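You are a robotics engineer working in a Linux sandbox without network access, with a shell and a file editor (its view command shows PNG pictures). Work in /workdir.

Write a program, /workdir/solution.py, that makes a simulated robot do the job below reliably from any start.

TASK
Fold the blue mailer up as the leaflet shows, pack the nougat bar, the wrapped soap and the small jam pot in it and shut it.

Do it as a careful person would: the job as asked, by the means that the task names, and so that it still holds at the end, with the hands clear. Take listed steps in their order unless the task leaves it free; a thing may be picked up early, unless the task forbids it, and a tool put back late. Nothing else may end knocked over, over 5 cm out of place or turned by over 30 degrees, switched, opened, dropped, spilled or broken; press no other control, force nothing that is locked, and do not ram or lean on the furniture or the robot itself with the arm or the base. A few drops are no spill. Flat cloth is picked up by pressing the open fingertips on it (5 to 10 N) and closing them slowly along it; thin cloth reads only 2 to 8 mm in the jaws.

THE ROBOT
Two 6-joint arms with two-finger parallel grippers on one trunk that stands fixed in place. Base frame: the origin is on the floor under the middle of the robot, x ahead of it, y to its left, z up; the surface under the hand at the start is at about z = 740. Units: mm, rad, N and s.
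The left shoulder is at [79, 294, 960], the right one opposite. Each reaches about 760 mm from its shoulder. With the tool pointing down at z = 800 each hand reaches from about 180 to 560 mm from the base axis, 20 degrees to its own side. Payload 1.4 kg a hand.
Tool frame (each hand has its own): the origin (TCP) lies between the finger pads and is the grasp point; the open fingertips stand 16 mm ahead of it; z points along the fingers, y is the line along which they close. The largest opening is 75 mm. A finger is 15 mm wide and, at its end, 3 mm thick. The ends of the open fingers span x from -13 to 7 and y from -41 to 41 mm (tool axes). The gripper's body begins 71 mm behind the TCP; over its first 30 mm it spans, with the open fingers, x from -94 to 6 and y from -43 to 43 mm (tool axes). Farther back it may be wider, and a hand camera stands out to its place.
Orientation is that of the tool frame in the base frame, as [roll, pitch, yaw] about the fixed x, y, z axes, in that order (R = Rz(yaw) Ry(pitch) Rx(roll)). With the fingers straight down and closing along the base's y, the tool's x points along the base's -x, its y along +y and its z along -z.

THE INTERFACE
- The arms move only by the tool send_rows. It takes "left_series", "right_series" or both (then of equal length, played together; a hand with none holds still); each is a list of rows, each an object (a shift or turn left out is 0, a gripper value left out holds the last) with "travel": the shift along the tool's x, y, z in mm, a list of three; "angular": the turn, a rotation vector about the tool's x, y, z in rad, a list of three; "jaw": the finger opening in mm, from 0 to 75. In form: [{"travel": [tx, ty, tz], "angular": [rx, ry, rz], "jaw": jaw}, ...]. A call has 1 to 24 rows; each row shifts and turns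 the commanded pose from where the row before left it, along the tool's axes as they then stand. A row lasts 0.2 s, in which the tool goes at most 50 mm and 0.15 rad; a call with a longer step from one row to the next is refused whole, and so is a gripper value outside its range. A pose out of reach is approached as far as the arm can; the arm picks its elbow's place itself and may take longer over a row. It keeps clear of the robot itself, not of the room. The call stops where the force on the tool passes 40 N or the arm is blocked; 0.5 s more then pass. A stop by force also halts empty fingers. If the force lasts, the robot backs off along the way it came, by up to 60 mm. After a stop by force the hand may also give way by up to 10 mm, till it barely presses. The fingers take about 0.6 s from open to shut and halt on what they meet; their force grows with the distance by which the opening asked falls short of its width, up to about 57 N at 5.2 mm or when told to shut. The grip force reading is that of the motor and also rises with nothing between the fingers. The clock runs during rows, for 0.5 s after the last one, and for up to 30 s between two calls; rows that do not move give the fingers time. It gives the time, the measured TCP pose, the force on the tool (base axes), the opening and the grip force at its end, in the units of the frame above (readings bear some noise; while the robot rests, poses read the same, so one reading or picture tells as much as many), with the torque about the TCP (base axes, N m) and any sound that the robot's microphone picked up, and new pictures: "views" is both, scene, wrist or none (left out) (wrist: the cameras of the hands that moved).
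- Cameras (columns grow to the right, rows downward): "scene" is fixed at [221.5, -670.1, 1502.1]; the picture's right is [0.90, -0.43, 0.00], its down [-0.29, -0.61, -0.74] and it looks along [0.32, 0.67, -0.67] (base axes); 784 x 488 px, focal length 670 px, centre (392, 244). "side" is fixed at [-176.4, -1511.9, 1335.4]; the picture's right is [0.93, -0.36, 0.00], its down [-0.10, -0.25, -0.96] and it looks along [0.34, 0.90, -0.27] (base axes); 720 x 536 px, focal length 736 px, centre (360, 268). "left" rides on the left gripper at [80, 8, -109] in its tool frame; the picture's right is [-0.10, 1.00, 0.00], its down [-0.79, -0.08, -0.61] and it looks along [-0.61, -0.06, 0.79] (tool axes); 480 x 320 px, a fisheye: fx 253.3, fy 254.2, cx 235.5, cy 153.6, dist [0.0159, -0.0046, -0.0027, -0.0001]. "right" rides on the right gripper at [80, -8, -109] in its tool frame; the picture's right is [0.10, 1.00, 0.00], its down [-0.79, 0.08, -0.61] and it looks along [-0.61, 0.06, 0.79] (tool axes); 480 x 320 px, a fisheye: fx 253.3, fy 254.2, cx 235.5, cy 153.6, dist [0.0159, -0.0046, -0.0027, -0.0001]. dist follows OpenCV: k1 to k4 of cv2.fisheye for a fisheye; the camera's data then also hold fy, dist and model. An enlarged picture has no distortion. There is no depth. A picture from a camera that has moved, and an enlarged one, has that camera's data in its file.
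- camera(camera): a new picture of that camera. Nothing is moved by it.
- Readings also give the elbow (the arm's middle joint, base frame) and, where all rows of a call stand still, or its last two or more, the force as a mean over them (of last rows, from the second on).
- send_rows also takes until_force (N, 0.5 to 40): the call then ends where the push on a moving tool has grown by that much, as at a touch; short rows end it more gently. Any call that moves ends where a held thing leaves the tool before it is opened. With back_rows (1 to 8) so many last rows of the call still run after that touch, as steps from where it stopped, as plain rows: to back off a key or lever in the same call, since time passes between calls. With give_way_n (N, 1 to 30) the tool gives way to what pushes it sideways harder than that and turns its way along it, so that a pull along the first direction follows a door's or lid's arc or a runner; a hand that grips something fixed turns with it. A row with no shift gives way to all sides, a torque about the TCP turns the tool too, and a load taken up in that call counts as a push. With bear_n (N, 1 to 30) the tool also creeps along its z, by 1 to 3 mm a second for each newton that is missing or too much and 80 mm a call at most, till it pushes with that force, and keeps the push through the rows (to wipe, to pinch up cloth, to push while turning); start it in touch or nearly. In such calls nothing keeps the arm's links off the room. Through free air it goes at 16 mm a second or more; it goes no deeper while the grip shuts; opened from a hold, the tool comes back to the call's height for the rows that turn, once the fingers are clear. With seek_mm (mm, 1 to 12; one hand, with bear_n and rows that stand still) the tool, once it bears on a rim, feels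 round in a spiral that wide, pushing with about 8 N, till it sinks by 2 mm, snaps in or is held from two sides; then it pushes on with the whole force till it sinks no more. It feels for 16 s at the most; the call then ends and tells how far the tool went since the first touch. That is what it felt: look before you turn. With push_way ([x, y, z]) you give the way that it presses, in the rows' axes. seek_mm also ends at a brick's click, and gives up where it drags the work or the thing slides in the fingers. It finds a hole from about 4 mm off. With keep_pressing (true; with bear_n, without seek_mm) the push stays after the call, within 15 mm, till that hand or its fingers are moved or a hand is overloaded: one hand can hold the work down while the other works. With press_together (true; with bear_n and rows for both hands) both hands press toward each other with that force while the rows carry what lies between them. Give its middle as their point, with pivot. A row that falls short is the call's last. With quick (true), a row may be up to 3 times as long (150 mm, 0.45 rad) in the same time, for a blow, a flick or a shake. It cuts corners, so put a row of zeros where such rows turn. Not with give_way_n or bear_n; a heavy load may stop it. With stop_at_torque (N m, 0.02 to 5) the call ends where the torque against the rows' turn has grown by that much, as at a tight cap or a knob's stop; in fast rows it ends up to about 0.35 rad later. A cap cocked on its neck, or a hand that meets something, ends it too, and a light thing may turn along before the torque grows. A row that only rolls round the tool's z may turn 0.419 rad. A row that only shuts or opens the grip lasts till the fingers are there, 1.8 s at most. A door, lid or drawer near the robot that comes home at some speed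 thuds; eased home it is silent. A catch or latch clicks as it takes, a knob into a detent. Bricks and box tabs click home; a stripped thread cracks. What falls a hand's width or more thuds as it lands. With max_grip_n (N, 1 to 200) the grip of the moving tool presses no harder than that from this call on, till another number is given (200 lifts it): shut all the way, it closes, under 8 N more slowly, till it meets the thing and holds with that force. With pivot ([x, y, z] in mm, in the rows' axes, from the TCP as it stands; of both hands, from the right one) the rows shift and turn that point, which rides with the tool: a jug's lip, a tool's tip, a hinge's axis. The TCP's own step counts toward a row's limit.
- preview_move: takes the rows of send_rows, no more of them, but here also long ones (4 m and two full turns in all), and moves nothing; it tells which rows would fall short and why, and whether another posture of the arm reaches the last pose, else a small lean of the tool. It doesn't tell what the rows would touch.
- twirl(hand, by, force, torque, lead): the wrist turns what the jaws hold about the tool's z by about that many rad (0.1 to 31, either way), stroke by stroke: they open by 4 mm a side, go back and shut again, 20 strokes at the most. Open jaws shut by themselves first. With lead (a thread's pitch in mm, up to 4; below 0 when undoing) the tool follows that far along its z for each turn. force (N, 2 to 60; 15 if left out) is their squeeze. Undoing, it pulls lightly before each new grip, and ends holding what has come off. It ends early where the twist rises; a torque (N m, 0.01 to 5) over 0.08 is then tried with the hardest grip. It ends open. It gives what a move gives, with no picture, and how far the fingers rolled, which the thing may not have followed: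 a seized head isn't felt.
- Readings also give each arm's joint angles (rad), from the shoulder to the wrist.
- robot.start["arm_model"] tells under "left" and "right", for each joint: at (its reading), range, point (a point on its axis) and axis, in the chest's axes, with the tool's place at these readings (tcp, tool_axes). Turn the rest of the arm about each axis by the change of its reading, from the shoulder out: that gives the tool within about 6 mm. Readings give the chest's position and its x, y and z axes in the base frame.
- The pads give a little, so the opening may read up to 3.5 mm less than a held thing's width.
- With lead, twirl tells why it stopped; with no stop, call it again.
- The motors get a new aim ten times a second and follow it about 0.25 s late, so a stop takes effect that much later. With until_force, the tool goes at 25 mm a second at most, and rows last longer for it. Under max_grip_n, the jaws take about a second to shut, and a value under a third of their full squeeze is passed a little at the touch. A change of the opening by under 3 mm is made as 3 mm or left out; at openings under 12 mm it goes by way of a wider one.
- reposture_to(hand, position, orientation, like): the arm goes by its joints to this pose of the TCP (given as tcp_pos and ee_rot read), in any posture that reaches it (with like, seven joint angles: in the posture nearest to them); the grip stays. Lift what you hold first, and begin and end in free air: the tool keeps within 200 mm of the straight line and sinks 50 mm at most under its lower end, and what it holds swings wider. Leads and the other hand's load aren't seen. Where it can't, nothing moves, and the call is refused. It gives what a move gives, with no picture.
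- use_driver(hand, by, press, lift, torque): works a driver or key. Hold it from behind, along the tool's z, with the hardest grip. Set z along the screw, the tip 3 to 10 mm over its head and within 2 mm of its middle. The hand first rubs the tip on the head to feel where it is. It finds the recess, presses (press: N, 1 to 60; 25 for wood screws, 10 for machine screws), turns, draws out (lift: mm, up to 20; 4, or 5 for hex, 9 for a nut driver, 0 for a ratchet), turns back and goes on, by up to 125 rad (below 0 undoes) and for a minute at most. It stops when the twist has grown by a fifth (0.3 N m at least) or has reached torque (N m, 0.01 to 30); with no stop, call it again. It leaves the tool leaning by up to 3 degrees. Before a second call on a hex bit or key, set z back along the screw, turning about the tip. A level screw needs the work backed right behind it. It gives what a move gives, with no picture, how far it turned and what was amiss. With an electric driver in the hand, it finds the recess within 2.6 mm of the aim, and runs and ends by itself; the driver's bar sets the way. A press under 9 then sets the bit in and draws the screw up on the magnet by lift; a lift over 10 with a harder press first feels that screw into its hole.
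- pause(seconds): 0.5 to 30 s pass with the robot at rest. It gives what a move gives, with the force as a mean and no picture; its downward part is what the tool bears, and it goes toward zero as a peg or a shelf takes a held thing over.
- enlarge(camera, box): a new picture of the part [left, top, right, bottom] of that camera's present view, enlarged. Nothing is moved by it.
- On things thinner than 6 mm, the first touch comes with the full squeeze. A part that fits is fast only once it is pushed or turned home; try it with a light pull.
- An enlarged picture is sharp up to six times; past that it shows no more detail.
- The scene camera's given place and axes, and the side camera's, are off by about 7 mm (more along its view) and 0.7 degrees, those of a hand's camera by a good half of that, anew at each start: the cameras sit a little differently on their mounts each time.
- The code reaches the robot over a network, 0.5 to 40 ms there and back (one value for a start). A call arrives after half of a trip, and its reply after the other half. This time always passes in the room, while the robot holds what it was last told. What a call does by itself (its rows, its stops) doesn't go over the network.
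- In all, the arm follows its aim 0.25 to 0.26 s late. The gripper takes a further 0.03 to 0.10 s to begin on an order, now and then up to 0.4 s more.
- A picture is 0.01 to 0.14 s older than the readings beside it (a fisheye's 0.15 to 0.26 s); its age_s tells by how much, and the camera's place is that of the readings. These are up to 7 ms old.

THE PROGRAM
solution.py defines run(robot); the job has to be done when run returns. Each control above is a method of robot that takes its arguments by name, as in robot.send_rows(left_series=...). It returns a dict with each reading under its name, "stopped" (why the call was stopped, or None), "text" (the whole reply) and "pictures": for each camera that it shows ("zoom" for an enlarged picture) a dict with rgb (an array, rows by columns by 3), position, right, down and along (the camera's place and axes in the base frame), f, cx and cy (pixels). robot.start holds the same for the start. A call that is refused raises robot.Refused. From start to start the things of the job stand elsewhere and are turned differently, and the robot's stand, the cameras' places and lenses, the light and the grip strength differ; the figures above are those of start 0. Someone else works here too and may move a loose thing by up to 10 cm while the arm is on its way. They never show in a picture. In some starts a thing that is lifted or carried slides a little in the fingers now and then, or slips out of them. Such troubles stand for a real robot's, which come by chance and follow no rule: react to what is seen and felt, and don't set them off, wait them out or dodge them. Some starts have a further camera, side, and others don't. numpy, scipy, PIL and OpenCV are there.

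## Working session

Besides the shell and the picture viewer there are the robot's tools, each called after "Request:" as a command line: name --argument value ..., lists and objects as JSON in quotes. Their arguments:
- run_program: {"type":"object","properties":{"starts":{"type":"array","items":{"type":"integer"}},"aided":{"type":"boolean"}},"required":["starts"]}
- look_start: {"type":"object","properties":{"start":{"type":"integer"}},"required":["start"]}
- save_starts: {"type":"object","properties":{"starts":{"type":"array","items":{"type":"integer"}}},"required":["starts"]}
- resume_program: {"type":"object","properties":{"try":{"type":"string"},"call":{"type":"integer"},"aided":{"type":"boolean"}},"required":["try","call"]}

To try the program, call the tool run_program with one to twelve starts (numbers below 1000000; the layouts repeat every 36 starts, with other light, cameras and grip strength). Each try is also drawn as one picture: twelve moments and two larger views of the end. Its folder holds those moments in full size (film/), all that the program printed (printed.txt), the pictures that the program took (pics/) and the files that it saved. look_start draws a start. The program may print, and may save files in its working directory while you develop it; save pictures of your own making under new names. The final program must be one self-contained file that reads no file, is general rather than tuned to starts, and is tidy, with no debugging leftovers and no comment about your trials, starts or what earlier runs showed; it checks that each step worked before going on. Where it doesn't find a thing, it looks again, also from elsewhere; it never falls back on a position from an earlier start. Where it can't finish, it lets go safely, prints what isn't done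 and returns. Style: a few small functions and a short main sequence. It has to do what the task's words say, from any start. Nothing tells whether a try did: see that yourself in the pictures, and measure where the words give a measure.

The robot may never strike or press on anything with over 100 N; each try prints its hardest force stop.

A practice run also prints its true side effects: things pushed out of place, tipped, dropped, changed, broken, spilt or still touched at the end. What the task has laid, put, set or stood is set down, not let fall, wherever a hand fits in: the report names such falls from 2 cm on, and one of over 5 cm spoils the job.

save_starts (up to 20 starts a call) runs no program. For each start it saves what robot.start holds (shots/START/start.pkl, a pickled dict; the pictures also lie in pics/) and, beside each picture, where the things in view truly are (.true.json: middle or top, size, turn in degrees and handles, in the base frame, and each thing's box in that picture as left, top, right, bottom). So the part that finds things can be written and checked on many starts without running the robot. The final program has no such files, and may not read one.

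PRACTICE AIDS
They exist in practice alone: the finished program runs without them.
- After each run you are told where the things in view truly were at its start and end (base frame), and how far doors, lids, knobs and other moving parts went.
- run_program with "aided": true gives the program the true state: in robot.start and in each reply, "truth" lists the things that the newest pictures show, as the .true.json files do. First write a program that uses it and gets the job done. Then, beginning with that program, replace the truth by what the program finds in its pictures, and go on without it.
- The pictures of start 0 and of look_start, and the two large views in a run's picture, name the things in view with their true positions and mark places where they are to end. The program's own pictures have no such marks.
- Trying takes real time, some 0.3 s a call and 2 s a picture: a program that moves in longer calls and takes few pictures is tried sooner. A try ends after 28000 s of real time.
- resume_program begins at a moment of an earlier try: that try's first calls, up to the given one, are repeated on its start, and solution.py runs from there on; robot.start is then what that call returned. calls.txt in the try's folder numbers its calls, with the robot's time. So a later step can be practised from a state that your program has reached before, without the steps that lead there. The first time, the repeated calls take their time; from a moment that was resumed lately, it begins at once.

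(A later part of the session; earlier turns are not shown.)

View /workdir/tmp/v.png

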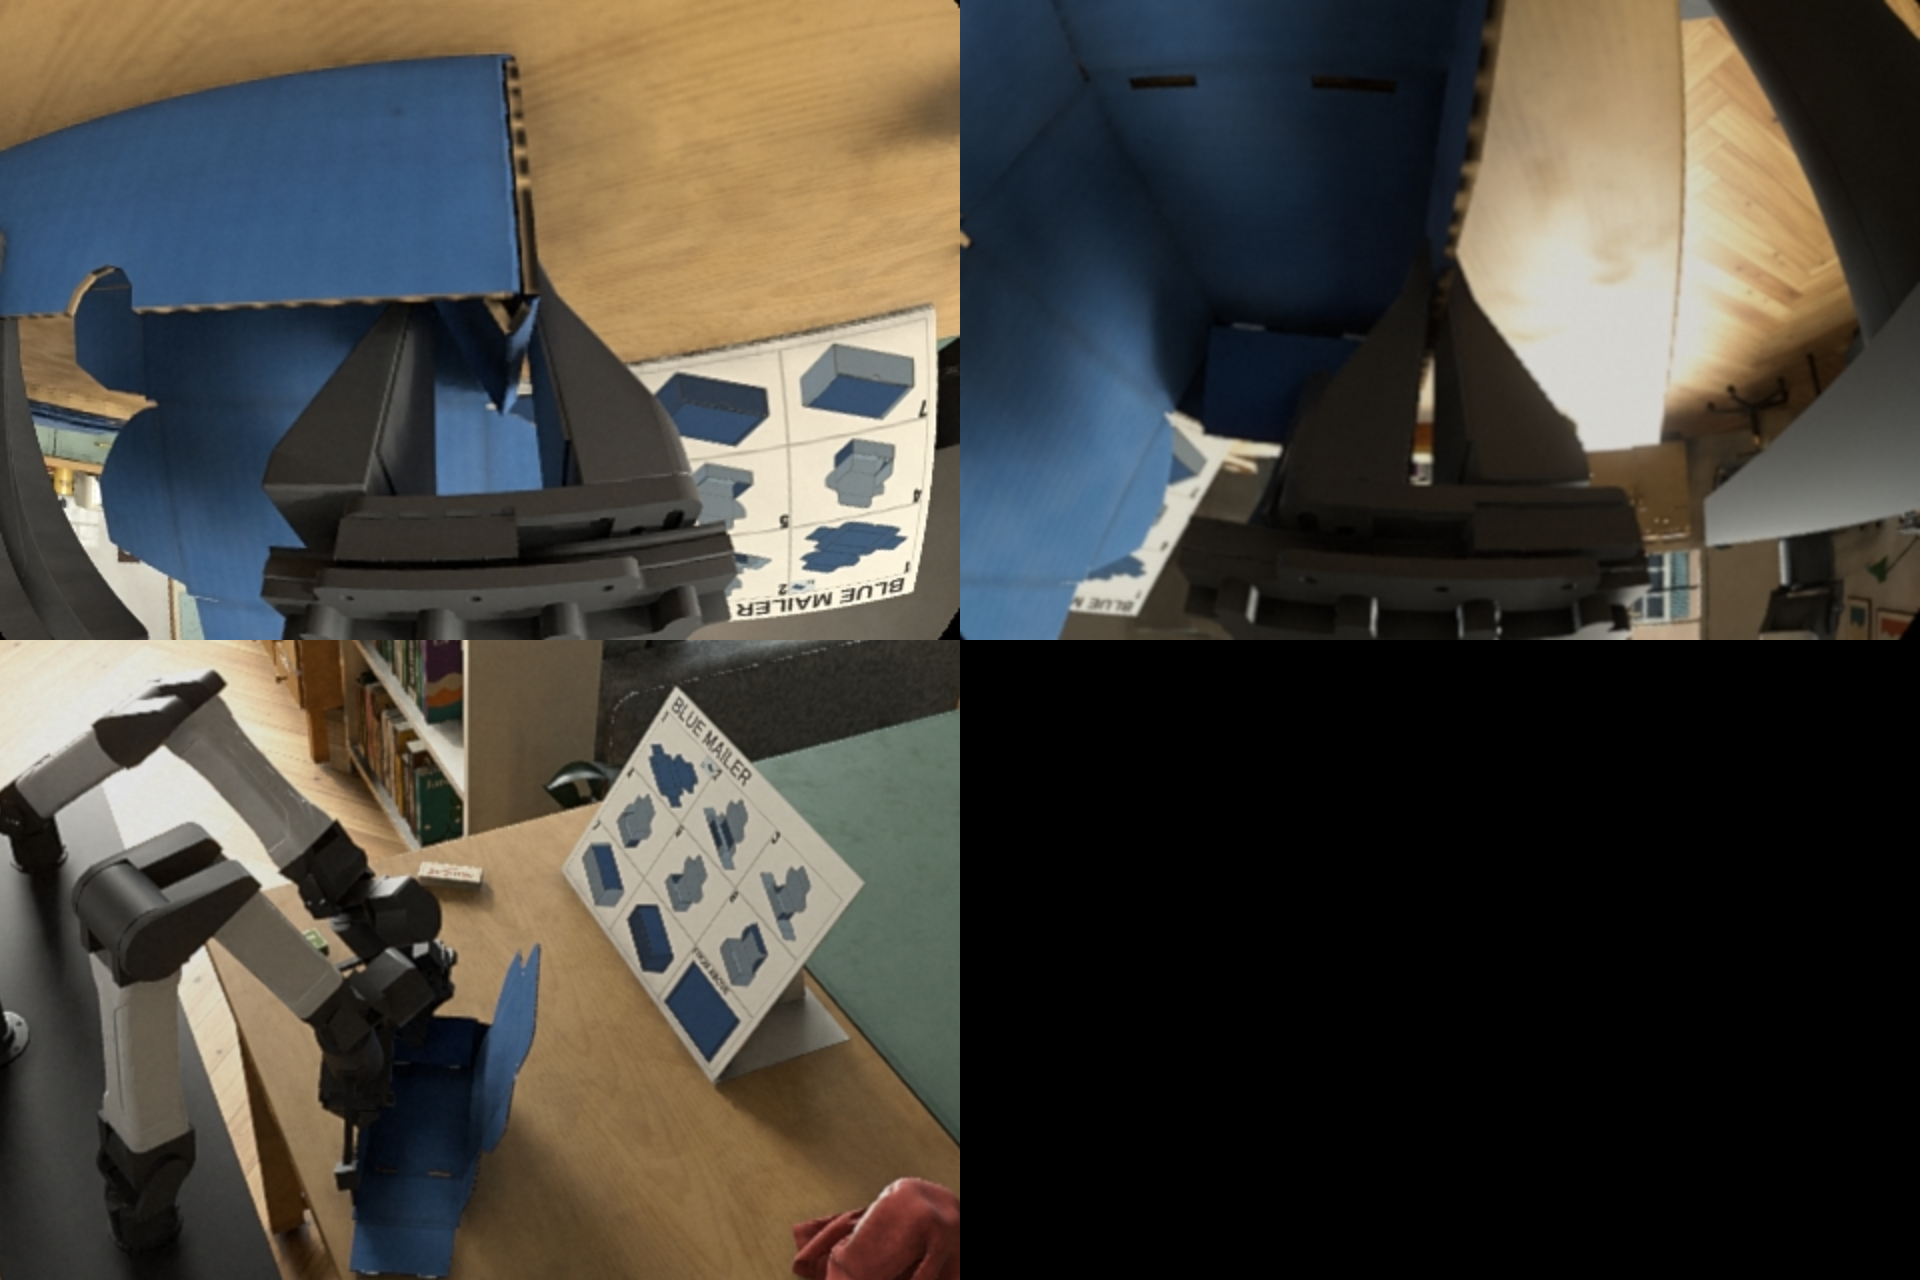

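```bash
cd /workdir && cat src/c_robot.py src/g_main.py; cat dev/mk.sh; ls dev
```

```text
# ---------------------------------------------------------------- the arms

TIP = vec(-1.5, 0, 16)
SAG = np.radians([0, .06, 0, .46, .3, 0])
GIVE = SAG + 1 / vec(200, 280, 240, 20, 14, 10)
FLAW_SPREAD = np.r_[200 * np.radians([.5, .7, .7, 3, 2, 4]), [1] * 3, [6] * 3, [1.4] * 3, [10] * 3]
SIX = [0, 1, 3, 4, 5, 6]
STRAIGHT_ELBOW = .42


class Blocked(Stuck):
    """A move was stopped by force."""


def read_pose(reply, hand):
    return pose(Rotation.from_euler('xyz', reply[hand + '_ee_rot']).as_matrix(), reply[hand + '_tcp_pos'])


def read_joints(reply, hand):
    return np.array(reply[hand + '_joint angles'])[SIX]


def facing(way, camera_side):
    """The tool's axes with the fingers along way and the camera toward camera_side."""
    z = way / norm(way)
    y = np.cross(z, camera_side) / norm(np.cross(z, camera_side))
    return np.stack([np.cross(y, z), y, z], 1)


def leaning(azimuth, lean=0, tilt=0, roll=0):
    """The tool's axes, pointing down and by lean toward azimuth, with the camera behind."""
    return rot(Z, azimuth) @ rot(V, -lean) @ rot(U, tilt) @ rot(Z, roll) @ facing(-Z, -U)


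def tool_at(axes, place, point=TIP):
    """The tool's pose that brings its point to the place."""
    return pose(axes, np.asarray(place, float) - axes @ point)


def fingertip(side, opening):
    return TIP + side * opening / 2 * V


def trunk_room(tool):
    """How far the camera, the gripper's sides and the wrist keep from the trunk, whose lower part juts out."""
    x, _, z = apply(tool, [(80, 0, -109), (0, 43, -85), (0, -43, -85), (0, 43, 0), (0, -43, 0), (0, 0, -240)]).T
    return np.maximum(x - 183, np.minimum(z - 880, x - 125)).min()


class Arm:
    """An arm's kinematics, the flaws of its readings (joints, camera, shoulder) and its present aim."""

    def __init__(self, start, hand):
        model, chest = start['arm_model'][hand], np.array(start['chest position'])
        self.rest, self.limits = np.array(model['at'])[SIX], np.array(model['range'])[SIX]
        self.limits[2, 0] = STRAIGHT_ELBOW
        self.points, self.axes = np.array(model['point'])[SIX] + chest, np.array(model['axis'])[SIX]
        self.axes /= norm(self.axes, axis=1)[:, None]
        self.tool = pose(Rotation.from_matrix(np.array(model['tool_axes']).T).as_matrix(), model['tcp'] + chest)
        self.hand, self.flaws, self.tip_offset = hand, np.zeros(18), np.zeros(3)
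        self.mount = inv(read_pose(start, hand)) @ camera_pose(start['pictures'][hand])
        self.goal, self.sent, self.push = read_pose(start, hand), read_pose(start, hand), np.zeros(3)
        self.adrift = False

    def forward(self, joints):
        """The tool's pose, and a point and the way of each joint's axis."""
        frame, points, axes = np.eye(4), [], []
        for point, axis, angle in zip(self.points, self.axes, np.degrees(joints - self.rest)):
            points.append(apply(frame, point))
            axes.append(frame[:3, :3] @ axis)
            frame = frame @ about(point, axis, angle)
        return frame @ self.tool, np.array(points), np.array(axes)

    def inverse(self, target, joints):
        for _ in range(30):
            tool, points, axes = self.forward(joints)
            error = np.r_[target[:3, 3] - tool[:3, 3], 200 * rotvec(target @ inv(tool))]
            if norm(error) < .05:
                break
            jac = np.vstack([np.cross(axes, tool[:3, 3] - points).T, 200 * axes.T])
            change = np.linalg.solve(jac.T @ jac + 25 * np.eye(6), jac.T @ error)
            joints = np.clip(joints + change * min(1, .5 / (abs(change).max() + 1e-9)), *self.limits.T)
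        return joints, norm(error)

    def sagged(self, joints):
        """The joints' angles with the wrist's bending under the hand's weight."""
        tool, points, axes = self.forward(joints)
        moment = .7 * apply(tool, (-44, 0, -100)) + .35 * points[5] + .45 * points[4] - 1.5 * points
        return joints + SAG * (np.cross(moment, -9.81e-3 * Z) * axes).sum(1)

    def true_camera(self, sagged, carried, flaws):
        wrist = self.forward(sagged + flaws[:6] / 200)[0]
        shoulder = shift(*self.points[0]) @ untwist(flaws[12:]) @ shift(*-self.points[0])
        return shoulder @ wrist @ carried @ untwist(flaws[6:12])

    def true_tool(self, joints, read=None):
        carried = self.mount if read is None else inv(self.forward(joints)[0]) @ read @ self.mount
        return self.true_camera(self.sagged(joints), carried, self.flaws) @ inv(self.mount) @ shift(*self.tip_offset)

    def command(self, goal, push, joints):
        """The pose to ask for so that the tool truly is at the goal and pushes there with that force."""
        asked = goal
        for _ in range(3):
            joints, miss = self.inverse(asked, joints)
            tool, points, axes = self.forward(joints)
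            asked = goal @ inv(self.true_tool(joints)) @ tool
        torques = np.cross(axes, apply(tool, TIP) - points) @ push / 1000
        return self.forward(joints + GIVE * torques)[0] @ inv(tool) @ asked, joints, miss

    def bearing(self, place):
        return heading(place[:2] - self.points[0, :2])

    def ease(self, goals, least_elbow=0):
        """How far these poses keep from the joints' ends and from the trunk; below 0 they are out of reach."""
        joints, worst = vec(-np.radians(self.bearing(goals[0][:3, 3])), 1, 1.2, .5, 1.57, 0), 1
        for goal in goals:
            asked, joints, miss = self.command(goal, np.zeros(3), joints)
            worst = min(worst, trunk_room(asked) / 150, joints[2] - least_elbow,
                        abs(joints[:, None] - self.limits).min() - miss / 50)
        return worst


class Bot:
    """The robot, with what it knows of the mailer: its pose (box) and the angles of its creases (folds)."""

    def __init__(self, robot):
        self.robot, self.reply = robot, robot.start
        self.arms = {hand: Arm(robot.start, hand) for hand in SIDE}
        self.box, self.folds, self.clicks = np.eye(4), {}, 0

    def opening(self, hand):
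        return self.reply[hand + '_grip_width']

    def measured(self, hand):
        return self.arms[hand].true_tool(read_joints(self.reply, hand), read_pose(self.reply, hand))

    def aim(self, hand):
        """The hand's present aim in the mailer's frame."""
        return inv(self.box) @ self.arms[hand].goal

    def move(self, hand, *goals, **how):
        """Like go, with the poses in the mailer's frame."""
        self.go(hand, *[self.box @ goal for goal in goals], **how)

    def press(self, hand, *goals, **how):
        """Like move, for a push that a stop by force may end."""
        with suppress(Blocked):
            self.move(hand, *goals, **how)

    def go(self, hand, *goals, jaw=None, push=(0, 0, 0), step=40, turn=7, **options):
        """Moves through true poses; jaw is one opening or one for each pose, push a force in the mailer's axes."""
        arm, way = self.arms[hand], []
        goals, push = goals or [arm.goal], self.box[:3, :3] @ push
        jaws = np.broadcast_to(np.array(jaw, float), len(goals))
        for k, goal in enumerate(goals):
            count = max(steps_between(arm.goal, goal, step, turn), 1 + (not way and norm(push - arm.push) > 1))
            for part in np.arange(1, count + 1) / count:
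                way.append((blend(arm.goal, goal, part), jaws[k] * part + jaws[max(k - 1, 0)] * (1 - part)))
            arm.goal = goal
        ticks, joints = [], read_joints(self.reply, hand)
        for k, (goal, opening) in enumerate(way):
            force = arm.push + (push - arm.push) * min(1, (k + 1) / min(len(way), 3))
            asked, joints, _ = arm.command(goal, force, joints)
            ticks.append((asked, opening))
        arm.push = push
        self.send(hand, ticks, options)

    def send(self, hand, ticks, options, again=2):
        """Sends commanded poses with openings; a stop that isn't by force is passed. The other hand keeps its aim."""
        arm, other, played, rows = self.arms[hand], self.arms[OTHER[hand]], [], []
        while ticks and len(rows) < 24:
            target, opening = ticks[0]
            count = steps_between(arm.sent, target, 49, 8.3)
            played.append((blend(arm.sent, target, 1 / count), opening))
            step, arm.sent = inv(arm.sent) @ played[-1][0], played[-1][0]
            rows.append({'travel': step[:3, 3].tolist(), 'angular': rotvec(step).tolist()})
            if not np.isnan(opening):
                rows[-1]['jaw'] = float(np.clip(opening, 0, 75))
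            ticks = ticks[count == 1:]
        resting = read_pose(self.reply, other.hand)
        self.reply = self.robot.send_rows(**{hand + '_series': rows}, **options)
        text, stopped = self.reply['text'], self.reply['stopped']
        self.clicks += sum(line.count('click') for line in text.splitlines() if line.startswith('heard'))
        if stopped or 'out of reach' in text:
            arm.sent, arm.adrift = read_pose(self.reply, hand), True
            row = re.search(r'row (\d+)', stopped or '')
            ticks = played[int(row[1]) - 1 if row else -1:] + ticks
            again -= 1
        if stopped:
            held, other.sent, other.adrift = other.sent, resting, True
            if again >= -1:
                self.send(other.hand, [(held, np.nan)], {}, -1)
            if 'left the tool' not in stopped:
                arm.goal, arm.push = self.measured(hand), np.zeros(3)
                raise Blocked(f'the {hand} hand met something')
        if ticks and again >= 0:
            self.send(hand, ticks, options, again)

    def park(self, hand, **how):
        self.go(hand, tool_at(leaning(20 * SIDE[hand], 10), (290, SIDE[hand] * 400, 950)), **how)

    def settle(self, hand):
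        """After a stop the commanded pose is known only roughly; in free air this sets it anew."""
        arm = self.arms[hand]
        if arm.adrift and not arm.push.any():
            with suppress(self.robot.Refused):
                self.reply = self.robot.reposture_to(
                    hand=hand, position=arm.sent[:3, 3].tolist(), like=list(self.reply[hand + '_joint angles']),
                    orientation=Rotation.from_matrix(arm.sent[:3, :3]).as_euler('xyz').tolist())
                arm.adrift = False

    def photograph(self, hand):
        """A picture from the hand's camera, with that camera's true pose."""
        self.settle(hand)
        self.reply = self.robot.pause(seconds=.5)
        arm, joints = self.arms[hand], read_joints(self.reply, hand)
        picture = self.robot.camera(camera=hand)['pictures'][hand]
        carried = inv(arm.forward(joints)[0]) @ camera_pose(picture)
        return picture, arm.true_camera(arm.sagged(joints), carried, arm.flaws)

    def look(self, hand, loose={}, slack=5):
        """Brings the mailer's pose and the loose folds up to date from the hand's camera."""
        picture, camera = self.photograph(hand)
        box, spread = on_table(*self.box[:2, 3], heading(self.box[:, 0])), vec(2, 2, 2 * slack, slack, slack, 1.5)
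        starts = [(box, self.folds)] + [(box, {**self.folds, name: self.folds.get(name, 0) + s * loose[name]})
                                        for name in loose for s in (-1, 1) if loose[name] >= 8]
        starts.append((follow_mailer(picture, camera, box, self.folds), self.folds))
        count, view, folds, _ = max((fit_mailer(picture, inv(box) @ camera, folds, spread, loose)
                                     for box, folds in starts), key=lambda fit: fit[0])
        if count >= 35:
            self.box, self.folds = camera @ inv(view), folds
        return count >= 35


# ---------------------------------------------------------------- calibration

def measure_blank(bot, hand, sights):
    """Fits the flat blank in the hand's picture and adds that sight to the list."""
    picture, camera = bot.photograph(hand)
    arm, joints = bot.arms[hand], read_joints(bot.reply, hand)
    found = find_blank([(picture, camera)], heading(bot.box[:, 0]) + np.arange(-24, 25, 2))
    count, view, _, information = max((fit_mailer(picture, inv(box) @ camera, {}, np.full(6, 100), {})
                                       for box in (bot.box, found) if box is not None), key=lambda fit: fit[0])
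    if count >= 60:
        doubt = .4 * np.linalg.inv(information) + np.diag([.6] * 3 + [.7] * 3) ** 2
        carried = inv(arm.forward(joints)[0]) @ camera_pose(picture)
        sights.append((hand, arm.sagged(joints), carried, view, np.linalg.cholesky(np.linalg.inv(doubt)).T))


def solve_flaws(bot, sights):
    """Finds the blank's pose and both arms' flaws from all sights; gives each sight's misfit."""
    def unpack(x):
        return on_table(x[0], x[1], x[2] / 3), {LEFT: x[3:21], RIGHT: x[21:]}

    def residual(x):
        box, flaws = unpack(x)
        misfits = [weight @ twist(inv(box @ view) @ bot.arms[hand].true_camera(sagged, carried, flaws[hand]))
                   for hand, sagged, carried, view, weight in sights]
        return np.concatenate([x[3:] / np.tile(FLAW_SPREAD, 2)] + misfits)

    x = np.r_[bot.box[:2, 3], 3 * heading(bot.box[:, 0]), bot.arms[LEFT].flaws, bot.arms[RIGHT].flaws]
    x = least_squares(residual, x, 2)[0]
    bot.box, flaws = unpack(x)
    for hand in SIDE:
        bot.arms[hand].flaws = flaws[hand]
    return norm(residual(x)[36:].reshape(-1, 6), axis=1)


def first_in_reach(arm, goals):
    return next((goal for goal in goals if arm.ease([goal]) > .08), None)


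def measure_tips(bot, hand):
    """Brings the fingertips so near the blank that they show against it, and finds their true places."""
    arm, offsets = bot.arms[hand], []
    ray = TIP - arm.mount[:3, 3]
    for u, v, height in (0, 30, 50), (14, 18, 42), (-14, 6, 46):
        behind = apply(bot.box, (u, v * SIDE[hand], 0))
        turns = [leaning(arm.bearing(behind), lean) for lean in range(0, 45, 5)]
        goal = first_in_reach(arm, [tool_at(axes, behind + axes @ ray * height / (axes[2] @ ray)) for axes in turns])
        if goal is not None:
            bot.go(hand, goal, jaw=75)
            bot.reply = bot.robot.pause(seconds=.5)
            picture = bot.robot.enlarge(camera=hand, box=[145, 90, 335, 170])['pictures']['zoom']
            camera = inv(read_pose(bot.reply, hand)) @ camera_pose(picture)
            offsets.append(find_tips(picture, camera, bot.opening(hand)))
    offsets = [offset for offset in offsets if offset is not None]
    if offsets:
        arm.tip_offset = np.median(offsets, 0)
    return bool(offsets)


def survey_blank(bot, hand, sights):
    """Looks at the blank in several postures; tells whether the sights agree, but for one at the most."""
    arm, known, spare = bot.arms[hand], len(sights), 1
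    middle = apply(bot.box, (20, np.clip(150 * SIDE[hand] - bot.box[1, 3], -60, 60), 0))
    for lean, tilt, roll, height in ((10, 0, 0, 170), (10, 20, 70, 120), (35, 0, 60, 130), (40, -15, -10, 90),
                                     (30, 10, -70, 130), (0, -20, -70, 110), (0, 0, 0, 80)):
        turns = [leaning(arm.bearing(middle), lean + extra, tilt, roll) for extra in sorted(range(-30, 50, 5), key=abs)]
        goal = first_in_reach(arm, [pose(axes, middle + height * (Z - axes[:, 2] * (1, 1, 0))) for axes in turns])
        if goal is not None:
            bot.go(hand, goal, jaw=75)
            measure_blank(bot, hand, sights)
            while (misfits := solve_flaws(bot, sights)).max(initial=0) > 8:
                if not spare or len(sights) == known:
                    return False
                del sights[known + misfits[known:].argmax()]
                spare -= 1
    return sum(sight[0] == hand for sight in sights) >= 5 and measure_tips(bot, hand)


def calibrate(bot):
    """Learns where the hands truly are, with the flat blank as the target; starts anew if that was moved."""
    views = [(picture, camera_pose(picture)) for picture in bot.robot.start['pictures'].values()]
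    for _ in range(3):
        found, sights = find_blank(views, range(-90, 91, 3)), []
        if found is not None:
            bot.box = found
            for hand in SIDE:
                measure_blank(bot, hand, sights)
            solve_flaws(bot, sights)
            bot.park(LEFT)
            if survey_blank(bot, RIGHT, sights):
                bot.park(RIGHT)
                if survey_blank(bot, LEFT, sights):
                    bot.park(LEFT)
                    return
        for hand in SIDE:
            bot.arms[hand].flaws = np.zeros(18)
            bot.go(hand, tool_at(leaning(-20 * SIDE[hand]), (320, SIDE[hand] * 170, 950)))
        views = [bot.photograph(hand) for hand in SIDE]
    raise Stuck('the flat mailer was not found')


# ---------------------------------------------------------------- the job

def let_go(bot):
    """Opens both hands where they are, draws them out along the fingers and parks them."""
    for hand, arm in bot.arms.items():
        with suppress(Blocked):
            bot.go(hand, arm.goal, up(1) @ arm.goal, up(2) @ arm.goal, up(40) @ arm.goal @ up(-40),
                   jaw=min(75, bot.opening(hand) + 28), max_grip_n=200)
    for hand, arm in bot.arms.items():
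        with suppress(Blocked):
            bot.go(hand, shift(0, 30 * SIDE[hand], max(0, TABLE + 170 - arm.goal[2, 3])) @ arm.goal)
            bot.park(hand)


def run(robot):
    bot = Bot(robot)
    steps = [(calibrate, 'finding the mailer'), (fold_tray, 'folding it'), (pack_goods, 'packing the goods'),
             (shut_mailer, 'shutting the lid')]
    try:
        while steps:
            steps[0][0](bot)
            steps.pop(0)
        print('The mailer is folded, packed and shut.')
    except (Stuck, robot.Refused, np.linalg.LinAlgError) as trouble:
        print(f'Stopped: {trouble}. Not done:', ', '.join(name for _, name in steps))
    let_go(bot)
cd /workdir; cat src/[a-g]_*.py dev/hooks.py - > solution.py
base0.py
bot.py
bot0.py
calib1.py
calib2.py
calib3.py
calib4.py
chk.py
core.py
dry.py
ed.py
help.py
hooks.py
lg.sh
mk.sh
ops.py
ops2.py
sheet.py
vis.py
```

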